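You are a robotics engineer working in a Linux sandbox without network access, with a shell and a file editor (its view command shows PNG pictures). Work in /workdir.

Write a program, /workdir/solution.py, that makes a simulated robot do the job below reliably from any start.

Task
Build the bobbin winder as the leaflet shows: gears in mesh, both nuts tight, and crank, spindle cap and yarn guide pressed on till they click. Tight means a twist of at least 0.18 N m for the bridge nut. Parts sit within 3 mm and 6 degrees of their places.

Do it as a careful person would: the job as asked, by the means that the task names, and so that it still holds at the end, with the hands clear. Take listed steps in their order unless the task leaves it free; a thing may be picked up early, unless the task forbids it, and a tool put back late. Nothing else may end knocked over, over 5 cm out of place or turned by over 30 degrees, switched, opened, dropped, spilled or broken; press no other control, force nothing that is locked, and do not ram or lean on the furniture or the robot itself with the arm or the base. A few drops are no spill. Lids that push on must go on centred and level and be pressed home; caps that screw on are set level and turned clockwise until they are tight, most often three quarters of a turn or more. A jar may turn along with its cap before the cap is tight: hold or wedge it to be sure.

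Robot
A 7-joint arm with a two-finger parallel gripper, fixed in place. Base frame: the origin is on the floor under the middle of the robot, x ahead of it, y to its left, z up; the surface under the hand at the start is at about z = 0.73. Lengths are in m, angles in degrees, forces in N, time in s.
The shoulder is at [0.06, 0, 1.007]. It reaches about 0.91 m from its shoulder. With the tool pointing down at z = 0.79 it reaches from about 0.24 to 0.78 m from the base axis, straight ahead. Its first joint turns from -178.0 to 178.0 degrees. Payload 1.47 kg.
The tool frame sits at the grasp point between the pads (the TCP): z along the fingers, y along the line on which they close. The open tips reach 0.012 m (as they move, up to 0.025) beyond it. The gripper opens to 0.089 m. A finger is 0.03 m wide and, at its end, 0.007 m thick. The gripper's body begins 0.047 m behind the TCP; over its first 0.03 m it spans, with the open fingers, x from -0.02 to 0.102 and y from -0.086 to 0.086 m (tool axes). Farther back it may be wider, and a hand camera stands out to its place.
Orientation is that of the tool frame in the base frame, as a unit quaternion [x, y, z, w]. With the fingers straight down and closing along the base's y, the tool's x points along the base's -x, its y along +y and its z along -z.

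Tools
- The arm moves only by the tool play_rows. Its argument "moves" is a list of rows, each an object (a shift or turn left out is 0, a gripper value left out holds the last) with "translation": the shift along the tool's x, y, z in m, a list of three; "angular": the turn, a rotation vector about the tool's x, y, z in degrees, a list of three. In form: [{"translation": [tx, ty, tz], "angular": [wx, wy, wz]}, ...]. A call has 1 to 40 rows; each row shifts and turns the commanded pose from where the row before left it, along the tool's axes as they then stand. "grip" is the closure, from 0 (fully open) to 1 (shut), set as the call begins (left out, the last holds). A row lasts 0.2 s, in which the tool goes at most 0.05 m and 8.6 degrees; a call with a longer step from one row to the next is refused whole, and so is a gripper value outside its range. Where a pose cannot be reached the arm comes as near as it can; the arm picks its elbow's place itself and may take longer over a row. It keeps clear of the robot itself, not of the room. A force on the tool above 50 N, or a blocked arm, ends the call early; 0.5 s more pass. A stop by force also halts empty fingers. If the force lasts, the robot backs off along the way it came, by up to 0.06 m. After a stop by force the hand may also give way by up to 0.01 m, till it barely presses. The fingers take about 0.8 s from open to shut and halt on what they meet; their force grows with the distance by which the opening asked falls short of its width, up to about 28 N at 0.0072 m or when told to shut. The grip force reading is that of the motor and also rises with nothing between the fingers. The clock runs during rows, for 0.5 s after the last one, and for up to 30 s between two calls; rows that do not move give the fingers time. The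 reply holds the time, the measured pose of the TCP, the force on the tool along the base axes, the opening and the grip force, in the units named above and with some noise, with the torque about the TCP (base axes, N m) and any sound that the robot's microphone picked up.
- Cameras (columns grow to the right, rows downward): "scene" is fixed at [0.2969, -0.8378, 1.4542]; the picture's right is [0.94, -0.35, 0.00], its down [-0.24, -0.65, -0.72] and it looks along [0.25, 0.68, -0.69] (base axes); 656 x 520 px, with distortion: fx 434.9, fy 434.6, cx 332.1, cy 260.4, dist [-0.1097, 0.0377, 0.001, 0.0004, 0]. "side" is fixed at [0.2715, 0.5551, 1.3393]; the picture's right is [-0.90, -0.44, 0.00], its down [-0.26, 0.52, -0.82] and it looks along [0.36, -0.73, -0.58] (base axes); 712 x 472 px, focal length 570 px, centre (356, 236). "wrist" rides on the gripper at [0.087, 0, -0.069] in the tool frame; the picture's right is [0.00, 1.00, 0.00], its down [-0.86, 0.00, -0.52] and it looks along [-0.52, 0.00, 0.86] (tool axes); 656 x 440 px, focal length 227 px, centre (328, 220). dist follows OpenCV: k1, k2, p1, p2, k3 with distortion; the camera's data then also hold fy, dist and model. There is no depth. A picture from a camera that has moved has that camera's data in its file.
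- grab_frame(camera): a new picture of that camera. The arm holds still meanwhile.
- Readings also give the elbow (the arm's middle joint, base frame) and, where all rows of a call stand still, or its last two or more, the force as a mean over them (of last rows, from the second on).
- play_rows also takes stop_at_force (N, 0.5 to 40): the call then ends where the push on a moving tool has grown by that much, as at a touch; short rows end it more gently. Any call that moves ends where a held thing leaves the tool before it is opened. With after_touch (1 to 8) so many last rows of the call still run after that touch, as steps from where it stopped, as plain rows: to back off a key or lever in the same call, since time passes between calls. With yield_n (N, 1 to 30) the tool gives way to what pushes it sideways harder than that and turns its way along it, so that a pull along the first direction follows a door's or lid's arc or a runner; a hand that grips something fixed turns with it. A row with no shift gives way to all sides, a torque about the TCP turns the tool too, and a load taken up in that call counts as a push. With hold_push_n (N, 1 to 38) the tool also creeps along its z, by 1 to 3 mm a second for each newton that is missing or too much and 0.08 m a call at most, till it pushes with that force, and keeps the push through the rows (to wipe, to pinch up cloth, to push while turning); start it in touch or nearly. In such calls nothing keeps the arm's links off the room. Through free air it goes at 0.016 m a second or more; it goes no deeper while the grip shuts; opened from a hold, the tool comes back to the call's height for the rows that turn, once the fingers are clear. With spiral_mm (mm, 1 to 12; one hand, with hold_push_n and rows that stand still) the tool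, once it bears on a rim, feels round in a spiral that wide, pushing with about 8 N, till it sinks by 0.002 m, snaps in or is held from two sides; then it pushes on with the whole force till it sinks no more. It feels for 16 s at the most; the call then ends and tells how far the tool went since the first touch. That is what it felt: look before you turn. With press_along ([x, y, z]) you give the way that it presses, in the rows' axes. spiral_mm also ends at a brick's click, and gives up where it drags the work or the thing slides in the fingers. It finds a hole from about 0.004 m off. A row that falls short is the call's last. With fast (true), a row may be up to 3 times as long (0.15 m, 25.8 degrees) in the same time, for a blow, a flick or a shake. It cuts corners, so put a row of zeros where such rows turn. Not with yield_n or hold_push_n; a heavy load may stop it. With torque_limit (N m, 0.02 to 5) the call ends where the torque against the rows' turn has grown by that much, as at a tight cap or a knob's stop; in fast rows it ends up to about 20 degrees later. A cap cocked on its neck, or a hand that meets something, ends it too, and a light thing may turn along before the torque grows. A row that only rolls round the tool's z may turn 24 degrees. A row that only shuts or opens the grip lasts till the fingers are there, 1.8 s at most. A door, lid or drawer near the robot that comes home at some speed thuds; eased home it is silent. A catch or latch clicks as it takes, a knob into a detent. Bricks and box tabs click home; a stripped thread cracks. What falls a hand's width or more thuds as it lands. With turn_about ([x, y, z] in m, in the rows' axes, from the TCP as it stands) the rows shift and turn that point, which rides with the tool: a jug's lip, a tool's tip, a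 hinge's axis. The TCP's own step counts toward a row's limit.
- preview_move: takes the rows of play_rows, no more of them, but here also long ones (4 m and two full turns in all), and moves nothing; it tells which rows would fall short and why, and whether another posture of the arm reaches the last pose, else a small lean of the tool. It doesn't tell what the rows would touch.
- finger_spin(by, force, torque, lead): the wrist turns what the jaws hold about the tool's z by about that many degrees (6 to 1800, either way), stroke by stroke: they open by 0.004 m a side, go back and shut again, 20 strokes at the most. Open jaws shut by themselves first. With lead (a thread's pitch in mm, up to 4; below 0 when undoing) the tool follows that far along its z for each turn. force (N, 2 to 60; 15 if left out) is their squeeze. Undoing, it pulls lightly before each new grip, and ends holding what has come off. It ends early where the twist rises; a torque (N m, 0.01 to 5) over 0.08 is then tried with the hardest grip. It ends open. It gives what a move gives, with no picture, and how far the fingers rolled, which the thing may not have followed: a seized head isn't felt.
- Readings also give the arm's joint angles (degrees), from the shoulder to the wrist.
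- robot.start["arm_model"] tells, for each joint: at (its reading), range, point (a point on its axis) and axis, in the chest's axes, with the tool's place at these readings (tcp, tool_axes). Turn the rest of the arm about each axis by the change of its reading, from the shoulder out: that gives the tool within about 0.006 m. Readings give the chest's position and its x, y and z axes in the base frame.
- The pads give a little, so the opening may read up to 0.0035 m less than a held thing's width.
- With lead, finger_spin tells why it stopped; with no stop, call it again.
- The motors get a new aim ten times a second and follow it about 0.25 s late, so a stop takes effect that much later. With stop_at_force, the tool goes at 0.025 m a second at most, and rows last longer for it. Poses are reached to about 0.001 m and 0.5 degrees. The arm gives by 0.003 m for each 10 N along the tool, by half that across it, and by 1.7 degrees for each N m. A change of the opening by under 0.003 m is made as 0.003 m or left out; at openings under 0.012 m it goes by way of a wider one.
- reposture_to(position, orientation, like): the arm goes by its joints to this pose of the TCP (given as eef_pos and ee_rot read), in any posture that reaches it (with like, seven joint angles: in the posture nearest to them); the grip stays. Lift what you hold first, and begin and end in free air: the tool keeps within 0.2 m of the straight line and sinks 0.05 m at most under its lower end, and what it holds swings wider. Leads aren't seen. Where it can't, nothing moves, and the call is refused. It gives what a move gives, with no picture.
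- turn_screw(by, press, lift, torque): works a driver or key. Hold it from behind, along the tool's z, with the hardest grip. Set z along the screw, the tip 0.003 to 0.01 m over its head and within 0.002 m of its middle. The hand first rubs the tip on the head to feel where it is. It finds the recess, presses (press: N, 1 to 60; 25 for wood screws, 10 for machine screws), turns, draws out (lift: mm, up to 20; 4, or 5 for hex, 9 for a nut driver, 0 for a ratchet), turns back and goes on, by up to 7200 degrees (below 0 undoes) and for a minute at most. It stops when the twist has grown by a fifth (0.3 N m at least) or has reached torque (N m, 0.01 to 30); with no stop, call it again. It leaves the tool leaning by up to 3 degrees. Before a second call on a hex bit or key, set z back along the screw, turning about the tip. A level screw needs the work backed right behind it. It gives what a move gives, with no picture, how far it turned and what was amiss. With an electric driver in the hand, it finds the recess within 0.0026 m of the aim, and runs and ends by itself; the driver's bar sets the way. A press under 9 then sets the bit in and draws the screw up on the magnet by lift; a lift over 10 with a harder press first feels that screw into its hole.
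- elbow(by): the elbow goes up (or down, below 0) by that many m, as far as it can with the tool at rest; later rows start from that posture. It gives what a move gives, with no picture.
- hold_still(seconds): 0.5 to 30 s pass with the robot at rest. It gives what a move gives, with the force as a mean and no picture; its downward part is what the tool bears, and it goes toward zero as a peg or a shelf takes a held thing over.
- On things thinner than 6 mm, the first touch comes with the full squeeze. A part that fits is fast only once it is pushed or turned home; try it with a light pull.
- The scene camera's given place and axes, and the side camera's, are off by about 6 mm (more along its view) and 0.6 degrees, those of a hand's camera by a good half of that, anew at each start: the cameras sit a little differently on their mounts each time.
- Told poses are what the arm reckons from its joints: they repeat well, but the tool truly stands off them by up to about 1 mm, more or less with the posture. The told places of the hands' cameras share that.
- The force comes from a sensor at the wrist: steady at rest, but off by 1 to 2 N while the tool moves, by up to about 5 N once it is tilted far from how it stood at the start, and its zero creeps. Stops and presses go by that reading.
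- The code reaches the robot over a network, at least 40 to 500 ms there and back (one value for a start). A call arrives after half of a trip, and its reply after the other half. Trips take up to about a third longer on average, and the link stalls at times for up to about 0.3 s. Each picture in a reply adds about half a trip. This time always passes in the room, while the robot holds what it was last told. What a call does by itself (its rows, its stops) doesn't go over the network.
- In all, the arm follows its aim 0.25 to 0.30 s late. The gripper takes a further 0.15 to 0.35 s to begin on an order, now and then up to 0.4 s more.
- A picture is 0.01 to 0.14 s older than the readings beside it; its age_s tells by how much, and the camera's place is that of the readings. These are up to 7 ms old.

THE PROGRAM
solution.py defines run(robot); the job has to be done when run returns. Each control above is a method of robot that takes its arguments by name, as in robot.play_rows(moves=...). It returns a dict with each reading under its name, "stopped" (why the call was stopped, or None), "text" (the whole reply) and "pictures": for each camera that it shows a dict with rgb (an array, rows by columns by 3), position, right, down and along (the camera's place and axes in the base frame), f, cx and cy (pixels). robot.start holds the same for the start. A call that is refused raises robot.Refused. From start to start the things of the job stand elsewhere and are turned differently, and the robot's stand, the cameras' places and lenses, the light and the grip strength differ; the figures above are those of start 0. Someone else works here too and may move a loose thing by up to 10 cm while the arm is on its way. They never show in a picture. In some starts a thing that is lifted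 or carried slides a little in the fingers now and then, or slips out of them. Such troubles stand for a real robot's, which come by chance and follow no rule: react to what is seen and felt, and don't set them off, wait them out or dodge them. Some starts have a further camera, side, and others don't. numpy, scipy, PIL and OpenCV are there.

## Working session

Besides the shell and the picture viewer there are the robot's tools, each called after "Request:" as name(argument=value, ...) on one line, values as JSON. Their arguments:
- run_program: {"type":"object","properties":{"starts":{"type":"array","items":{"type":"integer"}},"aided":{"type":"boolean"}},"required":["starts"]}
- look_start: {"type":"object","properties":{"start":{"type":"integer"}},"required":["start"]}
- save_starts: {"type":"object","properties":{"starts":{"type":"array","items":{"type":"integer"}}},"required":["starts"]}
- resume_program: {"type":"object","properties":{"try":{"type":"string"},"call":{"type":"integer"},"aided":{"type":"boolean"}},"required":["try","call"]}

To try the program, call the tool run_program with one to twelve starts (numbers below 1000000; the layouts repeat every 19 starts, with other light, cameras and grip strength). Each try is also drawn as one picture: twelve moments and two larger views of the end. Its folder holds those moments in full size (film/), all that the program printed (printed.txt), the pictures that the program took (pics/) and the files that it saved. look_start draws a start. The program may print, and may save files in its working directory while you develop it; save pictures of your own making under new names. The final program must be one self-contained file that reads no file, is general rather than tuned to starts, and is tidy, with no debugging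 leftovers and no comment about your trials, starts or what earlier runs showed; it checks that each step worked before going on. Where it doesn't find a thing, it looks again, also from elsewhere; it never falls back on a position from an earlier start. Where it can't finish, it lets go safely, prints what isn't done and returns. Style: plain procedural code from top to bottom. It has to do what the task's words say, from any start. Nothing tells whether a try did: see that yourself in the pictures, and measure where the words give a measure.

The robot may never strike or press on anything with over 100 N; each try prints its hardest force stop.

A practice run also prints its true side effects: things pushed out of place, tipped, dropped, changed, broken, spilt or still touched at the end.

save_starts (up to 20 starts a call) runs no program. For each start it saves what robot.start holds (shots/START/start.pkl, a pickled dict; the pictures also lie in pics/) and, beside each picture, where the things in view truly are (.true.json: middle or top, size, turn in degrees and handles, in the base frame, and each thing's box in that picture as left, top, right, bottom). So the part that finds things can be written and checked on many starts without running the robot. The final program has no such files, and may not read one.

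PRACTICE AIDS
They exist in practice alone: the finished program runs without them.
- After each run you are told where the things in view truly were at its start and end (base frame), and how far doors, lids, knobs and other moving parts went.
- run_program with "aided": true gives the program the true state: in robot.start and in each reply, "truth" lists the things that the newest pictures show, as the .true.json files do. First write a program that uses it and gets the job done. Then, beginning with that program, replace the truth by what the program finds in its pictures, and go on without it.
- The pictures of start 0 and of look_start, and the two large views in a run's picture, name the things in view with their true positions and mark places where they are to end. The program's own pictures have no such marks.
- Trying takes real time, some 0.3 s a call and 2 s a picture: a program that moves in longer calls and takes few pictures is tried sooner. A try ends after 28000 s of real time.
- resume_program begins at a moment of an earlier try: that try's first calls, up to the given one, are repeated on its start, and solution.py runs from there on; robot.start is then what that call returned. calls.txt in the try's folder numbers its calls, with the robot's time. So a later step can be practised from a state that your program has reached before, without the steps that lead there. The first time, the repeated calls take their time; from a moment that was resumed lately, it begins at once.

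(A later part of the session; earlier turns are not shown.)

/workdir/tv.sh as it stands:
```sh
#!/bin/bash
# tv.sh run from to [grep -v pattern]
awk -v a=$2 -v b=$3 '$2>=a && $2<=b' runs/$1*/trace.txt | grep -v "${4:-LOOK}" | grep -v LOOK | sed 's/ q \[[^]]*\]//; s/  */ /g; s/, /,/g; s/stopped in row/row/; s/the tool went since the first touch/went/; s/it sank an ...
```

```bash
cd /workdir && ./tv.sh 033_start121 95 235 | head -70; echo; ./tv.sh 033_start125 150 260 | head -80
```

```text
 51 96.0 . play 1 grip=1.0 p [0.6392,0.3366,0.781] F [0.2,0.2,-0.1] Tz -0.01 o 0.0178 g 28.2 
 52 98.6 . play 10 stop_a=6 p [0.6396,0.3366,0.8183] F [0.1,0.0,-0.7] Tz 0.0 o 0.0178 g 28.6 
 52 98.6 FEEL_WAY -> short -0.3 (3s)
 52 98.6 THREAD_ON 
 53 99.7 . play 1 p [0.6396,0.3367,0.8405] F [0.3,0.5,-0.7] Tz 0.0 o 0.0178 g 28.4 
 54 101.5 . repo 0 p [0.5631,0.0716,0.8414] F [0.3,0.2,-0.7] Tz 0.0 o 0.0178 g 27.8 
 55 102.8 . play 3 p [0.5624,0.0726,0.8409] F [0.2,0.2,-0.8] Tz 0.0 o 0.0178 g 27.8 
 57 104.2 . play 3 p [0.5628,0.0729,0.8255] F [0.0,0.0,-0.8] Tz -0.01 o 0.0178 g 27.5 
 58 105.4 . play 3 p [0.5638,0.0721,0.8266] F [-0.1,0.0,-0.8] Tz -0.01 o 0.0178 g 28.0 
 59 109.3 . play 20 stop_a=4 p [0.5621,0.0719,0.7913] F [-0.5,0.4,-0.3] Tz 0.0 o 0.0178 g 27.3 row 17: touch
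 59 109.3 FEEL_WAY -> short 8.3 (5s)
 59 109.3 LET_GO 
 60 110.5 . play 1 grip=0.71 p [0.5627,0.0724,0.7912] F [0.1,0.2,-0.3] Tz -0.01 o 0.0259 g 0.1 
 61 112.6 . play 7 p [0.5625,0.0713,0.8515] F [0.2,0.2,-0.4] Tz -0.01 o 0.0259 g 0.0 
 62 112.6 RATING double gear 0.71 1
 62 112.6 IS_SEATED -> double gear True err [0.2 0.3 0.5] tilt 0 (0s)
 62 112.6 BASE_AS_SEEN -> True gain 0.00 err [ 0.2 0.3 -0.3] tilt 0 (0s)
 62 112.6 DO_STEP -> True (217s)
 62 112.6 DO_STEP spindle gear
 62 112.6 CHOOSE_PART -> (array([0.787 ,0.4693,0.8005]),'az 27 tilt 45',0.022,array([0.368,0.47 ])) (27s)
 63 139.6 . play 2 p [0.5623,0.0712,0.9147] F [0.1,0.2,-0.4] Tz -0.01 o 0.0259 g 0.1 
 64 140.6 . play 1 grip=0.75 p [0.5626,0.0712,0.9149] F [0.2,0.1,-0.2] Tz -0.01 o 0.022 g 0.1 
 65 142.5 . repo 0 p [0.7226,0.4371,0.9153] F [-0.7,-0.6,-0.1] Tz 0.02 o 0.022 g 0.2 
 66 143.7 . play 3 p [0.7238,0.4352,0.9151] F [-0.6,-0.4,-0.1] Tz 0.0 o 0.022 g 0.0 
 67 143.7 IS_THERE -> spindle gear True 0.68 err [ 0.1 -0.4 0.5] tilt 0 (0s)
 68 145.8 . play 6 p [0.7571,0.4544,0.8762] F [-0.4,-0.5,-0.1] Tz 0.01 o 0.022 g 0.0 
 69 147.0 . play 3 p [0.7577,0.4534,0.876] F [-0.6,-0.4,-0.2] Tz 0.0 o 0.022 g 0.1 
 70 147.0 IS_THERE -> spindle gear True 0.75 err [-0.4 -0.5 0.5] tilt 0 (0s)
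 71 148.4 . play 3 p [0.7567,0.4542,0.8764] F [-0.4,-0.5,-0.1] Tz 0.01 o 0.022 g 0.1 
 72 149.7 . play 3 p [0.7577,0.4552,0.8763] F [-0.3,-0.5,-0.2] Tz 0.02 o 0.022 g 0.1 
 73 152.5 . play 11 stop_a=4 p [0.7789,0.4648,0.8512] F [-0.7,-0.5,-0.3] Tz 0.0 o 0.022 g 0.0 
 73 152.5 FEEL_WAY -> short 0.1 (2s)
 74 153.7 . play 1 grip=1.0 p [0.7788,0.4648,0.8513] F [-0.8,-0.2,-0.1] Tz 0.02 o 0.008 g 27.6 
 75 156.2 . play 9 stop_a=6 p [0.7786,0.465,0.8809] F [-0.6,-0.4,-1.5] Tz 0.0 o 0.008 g 27.8 
 75 156.2 FEEL_WAY -> short 0.4 (2s)
 75 156.2 SET_DOWN 
 76 157.4 . play 2 p [0.7782,0.4649,0.9259] F [-0.5,-0.5,-1.7] Tz 0.01 o 0.008 g 28.2 
 77 160.1 . repo 0 p [0.3628,0.4624,0.9257] F [-0.6,-0.6,-1.5] Tz -0.03 o 0.008 g 28.1 
 78 161.5 . play 4 p [0.3649,0.4637,0.88] F [-1.1,-0.4,3.4] Tz -0.04 o 0.008 g 27.8 
 79 162.6 . play 20 stop_a=3 p [0.3652,0.4639,0.88] F [-0.8,-0.7,0.9] Tz -0.05 o 0.008 g 27.7 row 2: touch
 79 162.6 FEEL_WAY -> short 35.8 (1s)
 79 162.6 PRINT Beginning again: something lies where the spindle gear was to be set down.
 79 162.6 GET_CLEAR 
 80 164.1 . play 4 p [0.3645,0.4632,0.88] F [-0.4,-0.2,-0.2] Tz -0.04 o 0.008 g 27.8 
 81 171.1 . play 32 stop_a=15 p [0.3639,0.464,1.0244] F [-0.6,-0.3,-1.6] Tz -0.05 o 0.008 g 27.8 
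 81 171.1 FEEL_WAY -> short 1.7 (7s)
 81 171.1 SET_DOWN 
 82 172.3 . play 1 p [0.363,0.4644,1.0448] F [-0.9,-0.5,-1.8] Tz -0.06 o 0.008 g 27.8 
 82 172.3 REFUSED reposture_to it found no way there; nothing moved {'position': [0.28447544830273025,0.3821365793899857,1.0444],'like': [59.54715499517543,-33.2578352114
 83 175.1 . repo 0 p [0.3202,0.4099,0.893] F [-0.5,-0.2,-1.8] Tz -0.02 o 0.008 g 27.8 
 84 177.1 . repo 0 p [0.2841,0.382,1.0445] F [-0.7,-0.4,-1.5] Tz -0.05 o 0.008 g 27.9 
 85 179.1 . play 7 p [0.2852,0.3836,0.8796] F [-1.3,-0.6,4.5] Tz -0.05 o 0.008 g 28.2 
 86 180.2 . play 20 stop_a=3 p [0.285,0.3833,0.8796] F [-0.6,-0.2,0.0] Tz -0.04 o 0.008 g 28.0 row 2: touch
 86 180.2 FEEL_WAY -> short 35.3 (1s)
 86 180.2 PRINT While getting clear: something lies where the spindle gear was to be set down.
 87 181.6 . play 4 p [0.285,0.3832,0.8796] F [-0.7,-0.2,-0.3] Tz -0.05 o 0.008 g 28.1 
 88 188.7 . play 32 stop_a=15 p [0.2852,0.3855,1.0262] F [-0.7,-0.2,-1.7] Tz -0.06 o 0.008 g 27.9 
 88 188.7 FEEL_WAY -> short -0.4 (6s)
 88 188.7 SET_DOWN 
 89 189.9 . play 1 p [0.285,0.3854,1.0456] F [-0.8,-0.4,-1.6] Tz -0.05 o 0.008 g 27.8 
 90 193.1 . repo 0 p [0.2797,0.5297,1.0458] F [-0.2,-0.5,-1.6] Tz 0.03 o 0.008 g 28.1 
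 91 195.2 . play 7 p [0.2808,0.5312,0.879] F [-0.6,-1.3,4.1] Tz 0.01 o 0.008 g 27.9 
 92 196.4 . play 20 stop_a=3 p [0.2806,0.5313,0.879] F [-0.6,-0.1,0.6] Tz 0.01 o 0.008 g 27.8 row 3: touch
 92 196.4 FEEL_WAY -> short 34.7 (1s)
 92 196.4 PRINT While getting clear: something lies where the spindle gear was to be set down.
 93 197.8 . play 4 p [0.2803,0.5307,0.8789] F [-0.3,-0.4,-0.1] Tz 0.02 o 0.008 g 27.5 
 94 204.9 . play 32 stop_a=15 p [0.2828,0.5314,1.0253] F [-0.4,-0.5,-1.5] Tz 0.04 o 0.008 g 28.0 
 94 204.9 FEEL_WAY -> short -0.2 (7s)
 94 204.9 SET_DOWN 
 95 206.3 . play 2 p [0.2829,0.5312,1.0712] F [-0.2,-0.5,-1.5] Tz 0.03 o 0.008 g 27.6 

 80 150.5 . play 4 p [0.563,0.0692,0.8956] F [-0.2,0.0,-1.9] Tz 0.0 o 0.0079 g 27.9 
 81 153.2 . play 20 stop_a=4 p [0.5636,0.0694,0.8763] F [0.2,0.1,-0.6] Tz -0.01 o 0.0079 g 27.7 row 11: touch
 81 153.2 FEEL_WAY -> short 23.2 (4s)
 82 158.7 . play 24 hold_p=4 p [0.5633,0.0694,0.8762] F [-0.8,0.1,2.4] Tz -0.01 o 0.0079 g 27.8 
 83 159.8 . play 12 stop_a=4 p [0.5632,0.0693,0.8762] F [-0.2,0.3,0.5] Tz 0.0 o 0.0079 g 28.0 row 3: touch
 83 159.8 FEEL_WAY -> short 23.1 (2s)
 84 165.3 . play 24 hold_p=4 p [0.5636,0.0694,0.8762] F [-0.6,0.3,2.4] Tz -0.01 o 0.0079 g 28.6 
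 85 166.4 . play 12 stop_a=4 p [0.5634,0.0694,0.8762] F [-0.4,0.1,0.7] Tz 0.0 o 0.0079 g 28.4 row 3: touch
 85 166.4 FEEL_WAY -> short 23.1 (2s)
 86 171.8 . play 24 hold_p=4 p [0.5633,0.0694,0.8761] F [0.0,0.4,2.6] Tz -0.02 o 0.0079 g 27.8 
 87 172.9 . play 12 stop_a=4 p [0.5633,0.0693,0.8761] F [-0.5,0.2,0.9] Tz 0.0 o 0.0079 g 27.6 row 2: touch
 87 172.9 FEEL_WAY -> short 23.0 (2s)
 88 178.3 . play 24 hold_p=4 p [0.5635,0.0694,0.8761] F [-0.2,0.2,2.3] Tz 0.01 o 0.0079 g 28.5 
 89 179.4 . play 12 stop_a=4 p [0.5635,0.0694,0.8761] F [-0.2,0.0,0.6] Tz 0.0 o 0.0079 g 28.3 row 3: touch
 89 179.4 FEEL_WAY -> short 23.0 (2s)
 90 184.9 . play 24 hold_p=4 p [0.5635,0.0693,0.8761] F [-0.4,0.0,2.4] Tz -0.02 o 0.0079 g 27.9 
 91 185.9 . play 12 stop_a=4 p [0.5635,0.0693,0.8761] F [-0.4,-0.1,0.7] Tz -0.01 o 0.0079 g 26.9 row 2: touch
 91 185.9 FEEL_WAY -> short 23.0 (2s)
 92 191.3 . play 24 hold_p=4 p [0.5635,0.0695,0.8761] F [0.1,0.2,1.8] Tz -0.01 o 0.0079 g 27.5 
 93 192.4 . play 12 stop_a=4 p [0.5635,0.0696,0.8761] F [-0.5,0.0,0.6] Tz -0.01 o 0.0079 g 27.2 row 2: touch
 93 192.4 FEEL_WAY -> short 23.0 (2s)
 94 197.8 . play 24 hold_p=4 p [0.5634,0.0693,0.8761] F [-0.1,0.0,2.2] Tz -0.02 o 0.0079 g 28.2 
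 95 198.9 . play 12 stop_a=4 p [0.5633,0.0693,0.8761] F [-0.3,0.0,0.6] Tz -0.01 o 0.0079 g 28.1 row 2: touch
 95 198.9 FEEL_WAY -> short 23.0 (3s)
 96 204.3 . play 24 hold_p=4 p [0.5636,0.0697,0.8761] F [-0.8,0.3,3.7] Tz 0.0 o 0.0079 g 28.3 
 96 204.3 PRINT Beginning again: the spindle gear doesn't go home.
 96 204.3 GET_CLEAR 
 97 205.8 . play 4 p [0.5636,0.0697,0.8761] F [-0.9,0.2,3.7] Tz 0.0 o 0.0079 g 27.5 
 98 208.2 . play 9 stop_a=15 p [0.5634,0.0695,0.904] F [-0.4,0.0,-1.9] Tz -0.01 o 0.0079 g 28.4 
 98 208.2 FEEL_WAY -> short 2.1 (4s)
 98 208.2 SET_DOWN 
 99 209.2 . play 1 p [0.5627,0.0696,0.924] F [-0.4,-0.4,-1.8] Tz 0.0 o 0.0079 g 28.0 
 100 211.4 . repo 0 p [0.4086,0.3096,0.9236] F [-0.2,-0.1,-2.0] Tz -0.01 o 0.0079 g 27.6 
 101 212.8 . play 4 p [0.4072,0.3094,0.8771] F [-0.3,-0.1,-1.9] Tz 0.0 o 0.0079 g 28.3 
 102 215.1 . play 19 stop_a=3 p [0.4073,0.3101,0.8661] F [-0.3,0.0,-0.3] Tz 0.0 o 0.0079 g 27.3 row 8: touch
 102 215.1 FEEL_WAY -> short 22.0 (2s)
 102 215.1 PRINT While getting clear: something lies where the spindle gear was to be set down.
 103 217.3 . play 4 p [0.4066,0.3098,0.866] F [-0.1,-0.2,-0.4] Tz -0.01 o 0.0079 g 28.2 
 104 224.5 . play 32 stop_a=15 p [0.4068,0.3101,1.0123] F [-0.3,-0.1,-2.0] Tz -0.01 o 0.0079 g 28.1 
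 104 224.5 FEEL_WAY -> short -0.2 (7s)
 104 224.5 SET_DOWN 
 105 225.4 . play 1 p [0.4065,0.3099,1.0318] F [-0.2,-0.1,-2.0] Tz -0.01 o 0.0079 g 27.6 
 106 227.6 . repo 0 p [0.3682,0.4301,1.0327] F [-0.3,-0.1,-2.2] Tz -0.01 o 0.0079 g 27.8 
 107 229.4 . play 6 p [0.3676,0.4301,0.8759] F [-0.4,0.0,-2.2] Tz 0.0 o 0.0079 g 27.8 
 108 231.6 . play 18 stop_a=3 p [0.3682,0.4308,0.866] F [-0.3,-0.2,-0.8] Tz 0.0 o 0.0079 g 28.4 row 8: touch
 108 231.6 FEEL_WAY -> short 21.9 (2s)
 108 231.6 PRINT While getting clear: something lies where the spindle gear was to be set down.
 109 233.8 . play 4 p [0.3676,0.4295,0.866] F [-0.4,0.1,-0.8] Tz 0.0 o 0.0079 g 27.6 
 110 240.9 . play 32 stop_a=15 p [0.3681,0.4292,1.012] F [-0.6,-0.1,-2.2] Tz -0.01 o 0.0079 g 28.0 
 110 240.9 FEEL_WAY -> short 0.1 (7s)
 110 240.9 SET_DOWN 
 111 242.0 . play 1 p [0.3681,0.4292,1.032] F [-0.4,-0.3,-2.1] Tz -0.01 o 0.0079 g 27.9 
 112 243.1 . repo 0 p [0.3088,0.5303,1.0318] F [-0.2,-0.2,-2.2] Tz -0.01 o 0.0079 g 27.9 
 113 245.0 . play 6 p [0.3083,0.5299,0.8757] F [-0.4,-0.4,-2.1] Tz -0.01 o 0.0079 g 28.2 
 114 247.1 . play 18 stop_a=3 p [0.3081,0.5301,0.8662] F [-0.2,-0.5,-0.5] Tz -0.01 o 0.0079 g 28.1 row 7: touch
 114 247.1 FEEL_WAY -> short 22.1 (2s)
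 114 247.1 PRINT While getting clear: something lies where the spindle gear was to be set down.
 115 248.5 . play 4 p [0.3081,0.5302,0.8662] F [-0.3,-0.3,-0.8] Tz -0.01 o 0.0079 g 27.9 
 116 249.6 . play 9 stop_a=3 p [0.3081,0.5302,0.8662] F [-0.3,-0.2,-0.7] Tz -0.01 o 0.0079 g 27.8 row 3: touch
 116 249.6 FEEL_WAY -> short 15.1 (1s)
 116 249.6 LET_GO 
 117 250.8 . play 1 grip=0.82 p [0.3081,0.5302,0.8662] F [-0.3,-0.3,-0.6] Tz -0.01 o 0.0165 g 0.1 
 118 252.6 . play 6 p [0.3081,0.5295,0.9263] F [-0.4,-0.2,-0.9] Tz -0.01 o 0.0165 g 0.0 
 118 252.6 TAKE_STOCK ['spindle gear']
 119 253.8 . play 2 p [0.3077,0.5286,0.9795] F [-0.6,0.0,-1.1] Tz -0.02 o 0.0165 g 0.1 
 120 255.8 . play 1 grip=0.0 p [0.3083,0.5293,0.9798] F [-0.4,-0.1,-0.7] Tz -0.01 o 0.0884 g 0.1 
 121 258.1 . repo 0 p [0.2672,0.318,0.9797] F [-0.5,-0.1,-0.8] Tz -0.04 o 0.0884 g 0.1 
 122 259.3 . play 3 p [0.2671,0.3184,0.9797] F [-0.6,-0.1,-0.7] Tz -0.04 o 0.0884 g 0.1 
```

```bash
cd /workdir && ./tv.sh 033_start125 125 151 | head -40; grep LOOK runs/033_start125/trace.txt | grep err | head -20; echo;  ./tv.sh 033_start125 345 420 | head -50; grep -h "LOOK.*err" runs/033_start121/trace.txt | head -20
```

```text
 63 125.3 . play 1 grip=0.71 p [0.5621,0.1213,0.791] F [-0.3,0.0,-0.5] Tz 0.0 o 0.026 g 0.1 
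 64 127.3 . play 7 p [0.5621,0.1214,0.8515] F [-0.1,0.0,-0.4] Tz -0.01 o 0.026 g 0.2 
 65 127.3 RATING double gear 0.68 1
 65 127.3 IS_SEATED -> double gear True err [0.1 0. 0.5] tilt 0 (0s)
 65 127.3 BASE_AS_SEEN -> True gain 0.01 err [ 0.1 0. -0.3] tilt 0 (0s)
 65 127.3 DO_STEP -> True (222s)
 65 127.3 DO_STEP spindle gear
 65 127.3 CHOOSE_PART -> (array([0.5679,0.4545,0.8005]),'az 41 tilt 0',0.022,False) (0s)
 66 129.4 . play 3 p [0.5611,0.121,0.94] F [-0.2,0.0,-0.4] Tz -0.01 o 0.026 g 0.0 
 67 130.4 . play 1 grip=0.75 p [0.5613,0.1209,0.9403] F [-0.2,-0.1,-0.4] Tz 0.0 o 0.022 g 0.0 
 68 132.4 . repo 0 p [0.5673,0.4548,0.9402] F [-0.2,0.1,-0.5] Tz 0.0 o 0.022 g 0.2 
 69 133.6 . play 3 p [0.5689,0.4541,0.9404] F [-0.1,-0.1,-0.6] Tz 0.0 o 0.022 g 0.0 
 70 133.6 IS_THERE -> spindle gear True 0.57 err [ 1. -0.4 0.5] tilt 0 (0s)
 70 133.6 IS_THERE -> large gear True 0.68 err [ 1.4 -1.2 0.5] tilt 0 (0s)
 70 133.6 IS_THERE -> spacer True 0.86 err [ 1.3 -1.1 0. ] tilt 0 (0s)
 70 133.6 IS_THERE -> spacer True 0.78 err [ 1.3 -0.6 0. ] tilt 0 (0s)
 71 135.7 . play 6 p [0.5685,0.4548,0.8856] F [-0.2,-0.1,-0.5] Tz -0.01 o 0.022 g 0.0 
 72 135.7 IS_THERE -> spindle gear True 0.57 err [ 0.5 -0.3 0.5] tilt 0 (0s)
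 72 135.7 IS_THERE -> spacer True 0.84 err [ 0.8 -0.7 0. ] tilt 0 (0s)
 72 135.7 IS_THERE -> spacer True 0.85 err [ 0.6 -0.3 0. ] tilt 0 (0s)
 73 138.8 . play 11 stop_a=4 p [0.5684,0.4545,0.851] F [-0.2,-0.1,-0.4] Tz 0.0 o 0.022 g 0.0 
 73 138.8 FEEL_WAY -> short 0.5 (2s)
 74 140.2 . play 1 grip=1.0 p [0.5685,0.4545,0.8511] F [-0.2,-0.1,-0.3] Tz 0.0 o 0.0079 g 28.0 
 75 143.0 . play 11 stop_a=6 p [0.5685,0.4551,0.894] F [-0.1,0.0,-1.8] Tz -0.01 o 0.0079 g 28.0 
 75 143.0 FEEL_WAY -> short 0.1 (3s)
 75 143.0 THREAD_ON 
 76 144.8 . play 1 p [0.5687,0.4545,0.9304] F [0.0,-0.1,-1.9] Tz 0.0 o 0.0079 g 28.0 
 77 147.7 . repo 0 p [0.5627,0.0703,0.9313] F [-0.3,0.1,-2.0] Tz -0.01 o 0.0079 g 27.9 
 78 148.9 . play 3 p [0.5634,0.0696,0.9111] F [0.0,0.1,-1.9] Tz 0.0 o 0.0079 g 28.2 
 80 150.5 . play 4 p [0.563,0.0692,0.8956] F [-0.2,0.0,-1.9] Tz 0.0 o 0.0079 g 27.9 
  56  107.6    LOOK -> (15, 'err [-0.1 -0.1 -0.2] tilt 0') (1s)
  79  148.9    LOOK -> (19, 'err [ 0.8 -0.1 15.5] tilt 0') (1s)
 175  329.2    LOOK -> (35, 'err [-0.2 -0.1  0.9] tilt 0') (1s)
 274  491.8    LOOK -> (53, 'err [-0.4 -0.3 -0.9] tilt 0') (1s)
 334  575.1    LOOK -> (68, 'err [-0.3 -1.9  0.1] tilt 0') (1s)
 445  756.2    LOOK -> (91, 'err [ 0.6 -0.4  0.1] tilt 180') (1s)
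 464  787.4    LOOK -> (95, 'err [ 0.6 -1.   0.5] tilt 0') (1s)
 488  831.2    LOOK -> (99, 'err [-0.7 -0.4  0.3] tilt 0') (1s)
 564  937.7    LOOK -> (118, 'err [ 0.2  0.6 -0.1] tilt 0') (1s)
 710 1144.5    LOOK -> (153, 'err [-0.8 -1.6  0.1] tilt 0') (1s)

 182 349.7 . play 1 p [0.5627,0.0698,0.941] F [-0.5,0.0,-0.9] Tz -0.01 o 0.0161 g 0.0 
 183 350.9 . play 1 grip=0.65 p [0.563,0.0699,0.9414] F [-0.4,0.0,-0.8] Tz 0.0 o 0.0312 g 0.0 
 184 352.4 . repo 0 p [0.7142,0.3891,0.9413] F [-0.7,0.3,-0.6] Tz -0.06 o 0.0312 g 0.0 
 185 353.8 . play 4 p [0.7148,0.3873,0.8684] F [-0.4,-0.1,-1.0] Tz -0.03 o 0.0312 g 0.0 
 186 353.8 IS_THERE -> large gear True 0.71 err [ 0.1 -0.2 0.5] tilt 0 (0s)
 186 353.8 IS_THERE -> spacer True 0.52 err [0.3 0. 0. ] tilt 0 (0s)
 187 356.0 . play 6 p [0.7387,0.4068,0.824] F [-0.5,-0.3,-0.8] Tz -0.02 o 0.0312 g 0.0 
 188 357.2 . play 3 p [0.7395,0.4073,0.8229] F [-0.6,-0.2,-0.7] Tz -0.02 o 0.0312 g 0.1 
 189 357.2 IS_THERE -> large gear True 0.71 err [-0.3 -0.4 0.5] tilt 0 (0s)
 189 357.2 IS_THERE -> spacer True 0.62 err [-0.3 -0.3 0. ] tilt 0 (0s)
 190 358.8 . play 3 p [0.7387,0.4069,0.823] F [-0.4,-0.2,-0.6] Tz -0.02 o 0.0312 g 0.1 
 191 361.6 . play 11 stop_a=4 p [0.7553,0.419,0.7944] F [-0.4,-0.1,-0.8] Tz -0.03 o 0.0312 g 0.1 
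 191 361.6 FEEL_WAY -> short -0.5 (2s)
 192 363.0 . play 1 grip=1.0 p [0.7552,0.419,0.7944] F [-0.4,0.0,-0.9] Tz -0.04 o 0.018 g 27.7 
 193 365.9 . play 11 stop_a=6 p [0.7543,0.4189,0.8368] F [-0.5,-0.2,-1.7] Tz -0.03 o 0.018 g 28.1 
 193 365.9 FEEL_WAY -> short 0.6 (3s)
 193 365.9 SET_DOWN 
 194 367.1 . play 2 p [0.7547,0.419,0.8813] F [-0.5,-0.1,-2.0] Tz -0.03 o 0.018 g 28.6 
 195 370.3 . repo 0 p [0.3998,0.432,0.8817] F [-0.3,-0.3,-1.5] Tz 0.02 o 0.018 g 27.9 
 196 371.7 . play 4 p [0.4013,0.4313,0.8196] F [-0.4,0.1,-1.5] Tz -0.01 o 0.0167 g 27.7 
 197 373.4 . play 19 stop_a=3 p [0.4015,0.4325,0.8147] F [-0.5,-0.1,-0.4] Tz 0.0 o 0.0167 g 27.7 row 5: touch
 197 373.4 FEEL_WAY -> short 27.3 (1s)
 197 373.4 PRINT Beginning again: something lies where the large gear was to be set down.
 197 373.4 GET_CLEAR 
 198 375.0 . play 4 p [0.4014,0.4325,0.8147] F [-0.5,0.1,-0.8] Tz 0.0 o 0.0167 g 27.3 
 199 379.4 . play 19 stop_a=15 p [0.4007,0.4315,0.8976] F [-0.4,-0.1,-1.5] Tz -0.01 o 0.0167 g 28.0 
 199 379.4 FEEL_WAY -> short -0.9 (4s)
 199 379.4 SET_DOWN 
 200 380.7 . play 1 p [0.4003,0.4318,0.917] F [-0.3,-0.2,-1.5] Tz 0.01 o 0.0167 g 28.2 
 201 382.1 . repo 0 p [0.4011,0.2734,0.9174] F [-0.3,0.0,-1.4] Tz 0.0 o 0.0167 g 27.4 
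 202 383.7 . play 5 p [0.4022,0.2731,0.8197] F [-0.2,0.0,-1.5] Tz -0.01 o 0.0167 g 28.4 
 203 385.3 . play 19 stop_a=3 p [0.402,0.274,0.8151] F [-0.7,-0.2,-0.1] Tz 0.02 o 0.0167 g 27.6 row 5: touch
 203 385.3 FEEL_WAY -> short 27.7 (2s)
 203 385.3 PRINT While getting clear: something lies where the large gear was to be set down.
 204 386.8 . play 4 p [0.402,0.274,0.8151] F [-0.3,-0.1,-0.5] Tz 0.01 o 0.0167 g 27.7 
 205 391.2 . play 19 stop_a=15 p [0.4023,0.2728,0.8966] F [-0.4,-0.1,-1.7] Tz 0.01 o 0.0167 g 27.5 
 205 391.2 FEEL_WAY -> short 0.5 (4s)
 205 391.2 SET_DOWN 
 206 392.5 . play 1 p [0.4028,0.2733,0.9167] F [-0.2,-0.1,-1.4] Tz 0.0 o 0.0167 g 27.9 
 207 395.9 . repo 0 p [0.2858,0.3635,0.9164] F [-0.4,-0.1,-1.8] Tz -0.04 o 0.0099 g 28.5 
 208 397.6 . play 5 p [0.285,0.3646,0.8195] F [-0.5,0.1,-1.5] Tz -0.06 o 0.0099 g 28.0 
 209 398.8 . play 19 stop_a=3 p [0.2851,0.3651,0.8193] F [-0.5,0.0,-1.3] Tz -0.05 o 0.0099 g 27.9 row 3: touch
 209 398.8 FEEL_WAY -> short 31.9 (1s)
 209 398.8 PRINT While getting clear: something lies where the large gear was to be set down.
 210 400.2 . play 4 p [0.2855,0.3641,0.8193] F [-0.6,0.1,-0.6] Tz -0.05 o 0.0099 g 27.7 
 211 404.6 . play 19 stop_a=15 p [0.286,0.3653,0.9007] F [-0.6,-0.1,-1.7] Tz -0.06 o 0.0099 g 27.6 
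 211 404.6 FEEL_WAY -> short 0.7 (4s)
 211 404.6 SET_DOWN 
 212 406.0 . play 1 p [0.286,0.3644,0.9203] F [-0.6,-0.1,-1.7] Tz -0.06 o 0.0099 g 28.1 
 213 409.6 . repo 0 p [0.401,-0.274,0.921] F [-0.7,-0.2,-1.4] Tz -0.03 o 0.0099 g 27.6 
  56  102.8    LOOK -> (15, 'err [-0.3 -0.3  0.4] tilt 0') (1s)
 159  291.6    LOOK -> (34, 'err [-0.4 -0.6  0.4] tilt 0') (1s)
 182  323.9    LOOK -> (38, 'err [-0.3  0.  -0.5] tilt 0') (1s)
 206  362.6    LOOK -> (42, 'err [-0.4 -1.1 -0.5] tilt 0') (1s)
 230  407.9    LOOK -> (46, 'err [-0.2 -0.4 -0.1] tilt 0') (1s)
 415  659.6    LOOK -> (95, 'err [ 0.4 -1.2 -0.3] tilt 0') (1s)
 601  952.5    LOOK -> (144, 'err [-0.7  0.   0.5] tilt 0') (1s)
 795 1252.8    LOOK -> (184, 'err [-0.4  0.7  0.2] tilt 0') (1s)
 946 1512.4    LOOK -> (213, 'err [ 0.3 -1.4 -0.6] tilt 0') (1s)
 986 1572.8    LOOK -> (220, 'err [-1.4  0.3  0. ] tilt 0') (1s)
1009 1621.0    LOOK -> (224, 'err [-0.8  0.8  0. ] tilt 0') (1s)
1033 1678.1    LOOK -> (228, 'err [-0.6  0.3 -0.2] tilt 0') (1s)
1123 1802.2    LOOK -> (247, 'err [ 0.6 -0.1 -0.5] tilt 0') (1s)
1204 1921.8    LOOK -> (266, 'err [-0.3  0.4  1.2] tilt 0') (1s)
1268 2031.8    LOOK -> (276, 'err [ 0.3 -0.1  0.2] tilt 0') (1s)
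```

```bash
cd /workdir && ./tv.sh 033_start125 1125 1192 | head -70; grep -E "LOOK" runs/033_start125/trace.txt | tail -22 | head -8
```

```text
 698 1126.8 . repo 0 p [0.3862,0.3099,0.848] F [-0.6,-0.4,-0.2] Tz -0.02 o 0.0376 g 0.0 
 699 1128.0 . play 3 p [0.3864,0.3102,0.8471] F [-0.5,-0.2,-0.2] Tz -0.02 o 0.0376 g 0.0 
 700 1128.0 IS_THERE -> crank True 0.62 err [-0.1 1.7 0. ] tilt 0 (0s)
 701 1130.0 . play 6 p [0.3862,0.3119,0.7926] F [-0.4,-0.4,-0.1] Tz -0.02 o 0.0376 g 0.1 
 702 1131.2 . play 3 p [0.3849,0.3115,0.7927] F [-0.4,-0.3,-0.2] Tz -0.02 o 0.0376 g 0.0 
 703 1131.2 IS_THERE -> crank True 0.66 err [-0.2 1.9 0. ] tilt 0 (0s)
 704 1134.2 . play 11 stop_a=4 p [0.3863,0.3124,0.7573] F [-0.6,-0.4,-0.3] Tz -0.02 o 0.0376 g 0.1 
 704 1134.2 FEEL_WAY -> short -0.2 (2s)
 705 1135.6 . play 1 grip=1.0 p [0.3863,0.3124,0.7574] F [-0.4,-0.4,-0.2] Tz -0.02 o 0.024 g 28.4 
 706 1138.1 . play 9 stop_a=6 p [0.3857,0.3119,0.7879] F [-0.6,-0.4,-0.6] Tz -0.03 o 0.024 g 27.8 
 706 1138.1 FEEL_WAY -> short -0.5 (3s)
 706 1138.1 THREAD_ON 
 707 1139.3 . play 2 p [0.3859,0.3127,0.864] F [-0.5,-0.2,-0.4] Tz -0.02 o 0.024 g 28.2 
 708 1143.3 . repo 0 p [0.5632,0.1827,0.865] F [-0.6,-0.3,-0.5] Tz -0.02 o 0.024 g 27.9 
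 709 1144.5 . play 3 p [0.5631,0.1826,0.8635] F [-0.6,-0.2,-0.4] Tz -0.02 o 0.024 g 28.2 
 711 1145.9 . play 3 p [0.563,0.1817,0.8498] F [-0.5,-0.3,-0.7] Tz -0.03 o 0.024 g 28.2 
 712 1147.1 . play 3 p [0.5632,0.1829,0.8498] F [-0.4,-0.3,-0.4] Tz -0.03 o 0.024 g 27.9 
 713 1149.5 . play 12 stop_a=4 p [0.5634,0.1821,0.8345] F [-0.7,-0.5,0.1] Tz -0.02 o 0.024 g 27.9 row 9: touch
 713 1149.5 FEEL_WAY -> short 7.6 (6s)
 713 1149.5 LET_GO 
 714 1150.7 . play 1 grip=0.64 p [0.5634,0.1821,0.8345] F [-0.6,-0.4,-0.1] Tz -0.02 o 0.0319 g 0.0 
 715 1152.8 . play 7 p [0.5628,0.1816,0.8946] F [-0.5,-0.2,-0.4] Tz -0.02 o 0.0319 g 0.1 
 716 1152.8 RATING crank 0.72 1
 716 1152.8 IS_SEATED -> crank True err [-0.9 -1.8 0.5] tilt 0 (0s)
 716 1152.8 BASE_AS_SEEN -> True gain 0.00 err [ 0.1 0. -0.3] tilt 0 (0s)
 717 1153.9 . repo 0 p [0.5627,0.1816,0.8943] F [-0.5,-0.3,-0.4] Tz -0.02 o 0.0319 g 0.0 
 718 1155.1 . play 3 p [0.5636,0.1823,0.887] F [-0.5,-0.3,-0.2] Tz -0.02 o 0.0319 g 0.0 
 719 1155.1 RATING crank 0.71 1
 719 1155.1 IS_SEATED -> crank True err [-0.9 -1.8 0.5] tilt 0 (0s)
 719 1155.1 BASE_AS_SEEN -> True gain 0.01 err [ 0.1 0. -0.3] tilt 0 (0s)
 721 1157.3 . play 5 p [0.5624,0.1818,0.8558] F [-0.7,-0.3,-0.2] Tz -0.02 o 0.0319 g 0.1 
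 722 1158.5 . play 3 p [0.5634,0.1823,0.8571] F [-0.7,-0.2,-0.1] Tz -0.02 o 0.0319 g 0.0 
 723 1160.7 . play 8 stop_a=4 p [0.5627,0.1821,0.8356] F [-0.5,-0.4,-0.2] Tz -0.02 o 0.0319 g 0.1 
 723 1160.7 FEEL_WAY -> short -0.8 (1s)
 724 1161.9 . play 1 grip=1.0 p [0.5629,0.1819,0.8357] F [-0.8,-0.4,0.0] Tz -0.02 o 0.024 g 27.9 
 725 1166.4 . play 19 p [0.5629,0.1821,0.8359] F [-0.7,-0.3,-0.1] Tz -0.02 o 0.024 g 27.7 
 726 1167.6 . play 1 grip=0.64 p [0.5629,0.1821,0.8358] F [-0.7,-0.3,-0.3] Tz -0.02 o 0.0319 g 0.1 
 727 1169.4 . play 6 p [0.5627,0.182,0.8857] F [-0.3,-0.3,-0.3] Tz -0.03 o 0.0319 g 0.0 
 728 1171.0 . repo 0 p [0.5628,0.1816,0.8865] F [-0.6,-0.5,0.0] Tz -0.03 o 0.0319 g 0.0 
 729 1172.3 . play 3 p [0.5633,0.1825,0.8865] F [-0.6,-0.4,-0.3] Tz -0.03 o 0.0319 g 0.1 
 730 1172.3 RATING crank 0.33 1
 730 1172.3 IS_SEATED -> crank True err [-10.9 -4.8 0.5] tilt 0 (0s)
 730 1172.3 BASE_AS_SEEN -> True gain 0.00 err [ 0.1 0. -0.3] tilt 0 (0s)
 732 1174.4 . play 5 p [0.563,0.1816,0.8564] F [-0.7,-0.4,0.0] Tz -0.03 o 0.0319 g 0.1 
 733 1175.6 . play 3 p [0.5631,0.1817,0.8564] F [-0.6,-0.2,-0.1] Tz -0.03 o 0.0319 g 0.0 
 734 1177.7 . play 8 stop_a=4 p [0.5642,0.1824,0.8394] F [-0.7,-0.6,0.7] Tz -0.02 o 0.0319 g 0.0 row 8: touch
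 734 1177.7 FEEL_WAY -> short 3.0 (2s)
 734 1177.7 PRINT Beginning again: the fingers met something beside the crank.
 734 1177.7 GET_CLEAR 
 735 1179.2 . play 4 p [0.5642,0.1824,0.8394] F [-0.7,-0.5,0.4] Tz -0.02 o 0.0319 g 0.1 
 736 1181.0 . play 6 p [0.5638,0.1824,0.8895] F [-0.7,-0.4,-0.4] Tz -0.02 o 0.0319 g 0.1 
 737 1182.0 . repo 0 p [0.5632,0.1819,0.8895] F [-0.7,-0.4,-0.3] Tz -0.02 o 0.0319 g 0.1 
 738 1183.2 . play 3 p [0.5629,0.1818,0.8861] F [-0.7,-0.5,-0.3] Tz -0.02 o 0.0319 g 0.0 
 739 1183.2 RATING crank 0.33 1
 739 1183.2 IS_SEATED -> crank True err [-10.9 -4.8 0.5] tilt 0 (0s)
 739 1183.2 BASE_AS_SEEN -> True gain 0.01 err [ 0.1 0. -0.3] tilt 0 (0s)
 741 1185.1 . play 4 p [0.5633,0.1824,0.8567] F [-0.7,-0.3,-0.2] Tz -0.02 o 0.0319 g 0.2 
 742 1186.3 . play 3 p [0.5633,0.1824,0.8568] F [-0.6,-0.4,-0.2] Tz -0.02 o 0.0319 g 0.0 
 743 1188.5 . play 8 stop_a=4 p [0.5645,0.1817,0.8396] F [-0.7,-0.6,0.7] Tz -0.03 o 0.0319 g 0.1 row 8: touch
 743 1188.5 FEEL_WAY -> short 3.2 (2s)
 743 1188.5 PRINT Beginning again: the fingers met something beside the crank.
 743 1188.5 GET_CLEAR 
 744 1189.9 . play 4 p [0.5645,0.1817,0.8396] F [-0.7,-0.6,0.7] Tz -0.03 o 0.0319 g 0.0 
 745 1191.8 . play 6 p [0.5643,0.1817,0.8892] F [-0.7,-0.4,-0.2] Tz -0.02 o 0.0319 g 0.1 
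 684 1098.7   LOOK -> (149, '') (0s)
 686 1100.7   LOOK -> (150, '') (1s)
 700 1128.0   LOOK -> (151, '') (1s)
 703 1131.2   LOOK -> (152, '') (1s)
 710 1144.5    LOOK -> (153, 'err [-0.8 -1.6  0.1] tilt 0') (1s)
 716 1152.8   LOOK -> (154, '') (1s)
 719 1155.1   LOOK -> (155, '') (1s)
 720 1155.1   LOOK -> (156, '') (1s)
```

```bash
cd /workdir && ./tv.sh 033_start122 1068 1150 | cut -c1-150 | head -90
```

```text
 674 1069.1 . play 6 p [0.5623,0.082,0.895] F [0.3,-0.6,0.5] Tz -0.03 o 0.032 g 0.1 
 675 1069.1 RATING crank 0.73 1
 675 1069.1 IS_SEATED -> crank True err [ 2.2 -0. 0.5] tilt 0 (0s)
 675 1069.1 BASE_AS_SEEN -> True gain 0.13 err [ 1.3 0.8 -0.3] tilt 0 (0s)
 676 1071.3 . play 2 p [0.5624,0.0837,0.9692] F [-0.1,-0.1,0.9] Tz -0.02 o 0.032 g 0.0 
 677 1073.9 . play 1 grip=0.0 p [0.5627,0.0818,0.97] F [0.4,-0.4,0.8] Tz -0.03 o 0.0887 g 0.0 
 678 1078.1 . repo 0 p [0.5627,0.0307,0.97] F [0.2,-0.6,1.0] Tz -0.03 o 0.0887 g 0.1 
 679 1079.3 . play 3 p [0.5627,0.0308,0.9702] F [0.5,-0.4,0.9] Tz -0.02 o 0.0887 g 0.1 
 681 1082.1 . repo 0 p [0.5331,0.0101,0.9699] F [0.5,-0.1,1.0] Tz -0.03 o 0.0887 g 0.1 
 682 1083.3 . play 3 p [0.5332,0.0101,0.97] F [0.5,-0.2,0.8] Tz -0.03 o 0.0887 g 0.0 
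 684 1085.2 . repo 0 p [0.4622,0.0086,0.9697] F [0.3,-0.6,0.6] Tz 0.02 o 0.0887 g 0.0 
 685 1086.4 . play 3 p [0.4643,0.0084,0.97] F [0.6,-0.5,0.7] Tz 0.01 o 0.0887 g 0.0 
 687 1089.2 . repo 0 p [0.5641,-0.0092,0.9698] F [0.5,-0.5,0.7] Tz -0.03 o 0.0887 g 0.1 
 688 1090.4 . play 3 p [0.5636,-0.0092,0.9698] F [0.7,-0.6,0.9] Tz -0.02 o 0.0887 g 0.0 
 689 1090.4 BASE_AS_SEEN -> True gain 0.08 err [ 1.3 0.8 -0.3] tilt 0 (0s)
 689 1090.4 MOVE_WINDER [-1.1 -0.2 0. ]
 689 1090.4 FOLLOW_BASE -> True err [ 0.2 0.5 -0.3] tilt 0 (14s)
 689 1090.4 PRINT Beginning again: the crank needed a second look.
 689 1090.4 GET_CLEAR 
 690 1092.2 . play 4 p [0.5633,-0.0096,0.9702] F [0.4,-0.6,1.0] Tz -0.02 o 0.0887 g 0.1 
 691 1094.0 . play 6 p [0.5633,-0.009,1.0206] F [0.0,-0.3,0.7] Tz -0.03 o 0.0887 g 0.1 
 692 1095.2 . play 3 p [0.5631,-0.0104,1.0195] F [0.1,-0.2,0.9] Tz -0.03 o 0.0887 g 0.1 
 693 1097.1 . play 1 grip=0.64 p [0.5632,-0.01,1.0195] F [0.2,-0.2,0.7] Tz -0.03 o 0.0316 g 0.1 
 694 1098.1 . repo 0 p [0.5622,0.083,1.0199] F [0.7,0.0,0.8] Tz -0.02 o 0.0316 g 0.1 
 695 1099.9 . play 6 p [0.5604,0.0818,0.8859] F [0.5,-0.2,0.9] Tz -0.03 o 0.0316 g 0.2 
 697 1101.6 . play 4 p [0.5617,0.0824,0.8562] F [0.1,-0.2,1.2] Tz -0.02 o 0.0316 g 0.0 
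 698 1103.6 . play 7 stop_a=4 p [0.5614,0.083,0.8363] F [0.4,-0.6,0.7] Tz -0.03 o 0.0316 g 0.2 
 698 1103.6 FEEL_WAY -> short -0.1 (1s)
 699 1105.0 . play 1 grip=1.0 p [0.5614,0.083,0.8363] F [0.3,-0.6,0.8] Tz -0.03 o 0.0241 g 28.1 
 700 1109.0 . play 17 p [0.5615,0.0828,0.8363] F [0.2,-0.5,0.8] Tz -0.03 o 0.0241 g 27.8 
 701 1110.2 . play 1 grip=0.64 p [0.5615,0.0828,0.8363] F [0.3,0.0,0.7] Tz -0.03 o 0.032 g 0.0 
 702 1112.0 . play 6 p [0.5615,0.0823,0.8867] F [0.0,-0.3,0.8] Tz -0.03 o 0.032 g 0.0 
 703 1113.5 . repo 0 p [0.5619,0.0825,0.8865] F [0.7,-0.2,1.0] Tz -0.03 o 0.032 g 0.1 
 704 1114.7 . play 3 p [0.5614,0.0822,0.8867] F [0.4,-0.3,0.9] Tz -0.03 o 0.032 g 0.0 
 705 1114.7 RATING crank 0.35 1
 705 1114.7 IS_SEATED -> crank True err [10.6 -3.3 0.5] tilt 0 (0s)
 705 1114.7 BASE_AS_SEEN -> True gain 0.01 err [ 0.2 0.5 -0.3] tilt 0 (0s)
 707 1116.8 . play 5 p [0.5606,0.0828,0.8565] F [0.3,-0.4,1.1] Tz -0.03 o 0.032 g 0.0 
 708 1118.0 . play 3 p [0.5621,0.083,0.8565] F [0.4,-0.3,0.7] Tz -0.03 o 0.032 g 0.1 
 709 1120.0 . play 8 stop_a=4 p [0.5616,0.0817,0.8396] F [0.4,-0.4,1.7] Tz -0.03 o 0.032 g 0.4 row 7: touch
 709 1120.0 FEEL_WAY -> short 3.2 (2s)
 709 1120.0 PRINT Beginning again: the fingers met something beside the crank.
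 709 1120.0 GET_CLEAR 
 710 1121.4 . play 4 p [0.5616,0.0817,0.8397] F [0.5,-0.5,1.7] Tz -0.03 o 0.032 g 0.3 
 711 1123.2 . play 6 p [0.561,0.0818,0.8896] F [0.5,-0.3,0.8] Tz -0.03 o 0.032 g 0.1 
 712 1124.2 . repo 0 p [0.5618,0.0825,0.8891] F [0.5,-0.6,1.1] Tz -0.03 o 0.032 g 0.1 
 713 1125.4 . play 3 p [0.5613,0.0823,0.8866] F [0.4,-0.1,1.1] Tz -0.03 o 0.032 g 0.0 
 714 1125.4 RATING crank 0.35 1
 714 1125.4 IS_SEATED -> crank True err [ 9.6 -3.3 0.5] tilt 0 (0s)
 714 1125.4 BASE_AS_SEEN -> True gain 0.01 err [ 0.2 0.5 -0.3] tilt 0 (0s)
 716 1127.5 . play 5 p [0.5611,0.0831,0.8566] F [0.3,-0.2,0.9] Tz -0.03 o 0.032 g 0.2 
 717 1128.7 . play 3 p [0.562,0.0821,0.8566] F [0.5,-0.4,0.8] Tz -0.03 o 0.032 g 0.0 
 718 1130.7 . play 8 stop_a=4 p [0.5612,0.0825,0.838] F [0.3,-0.1,1.0] Tz -0.03 o 0.032 g 0.0 row 7: touch
 718 1130.7 FEEL_WAY -> short 1.6 (1s)
 719 1131.9 . play 1 grip=1.0 p [0.5612,0.0828,0.8387] F [0.1,-0.2,2.1] Tz -0.03 o 0.0241 g 28.0 
 720 1136.1 . play 18 p [0.5614,0.0828,0.8387] F [0.3,-0.7,3.5] Tz -0.03 o 0.0241 g 27.5 
 721 1137.3 . play 1 grip=0.64 p [0.5611,0.0828,0.8382] F [0.6,-0.3,0.8] Tz -0.04 o 0.032 g 0.0 
 722 1139.1 . play 6 p [0.561,0.0826,0.8883] F [0.7,-0.3,0.4] Tz -0.03 o 0.032 g 0.0 
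 723 1140.6 . repo 0 p [0.5611,0.0827,0.8878] F [0.0,-0.2,0.5] Tz -0.03 o 0.032 g 0.1 
 724 1141.8 . play 3 p [0.5617,0.082,0.887] F [0.6,-0.4,0.7] Tz -0.03 o 0.032 g 0.1 
 725 1141.8 RATING crank 0.43 1
 725 1141.8 IS_SEATED -> crank True err [-3.4 -1.3 0.5] tilt 0 (0s)
 725 1141.8 BASE_AS_SEEN -> True gain 0.03 err [ 0.2 0.5 -0.3] tilt 0 (0s)
 727 1143.9 . play 5 p [0.561,0.0831,0.8562] F [0.4,-0.3,0.9] Tz -0.03 o 0.032 g 0.0 
 728 1145.1 . play 3 p [0.5616,0.0825,0.8563] F [0.6,0.1,0.8] Tz -0.03 o 0.032 g 0.1 
 729 1147.1 . play 7 stop_a=4 p [0.5618,0.0824,0.8361] F [0.4,-0.5,0.8] Tz -0.03 o 0.032 g 0.1 
 729 1147.1 FEEL_WAY -> short -0.3 (1s)
 730 1148.5 . play 1 grip=1.0 p [0.5618,0.0824,0.8363] F [0.5,-0.5,0.8] Tz -0.03 o 0.0241 g 28.0 
```

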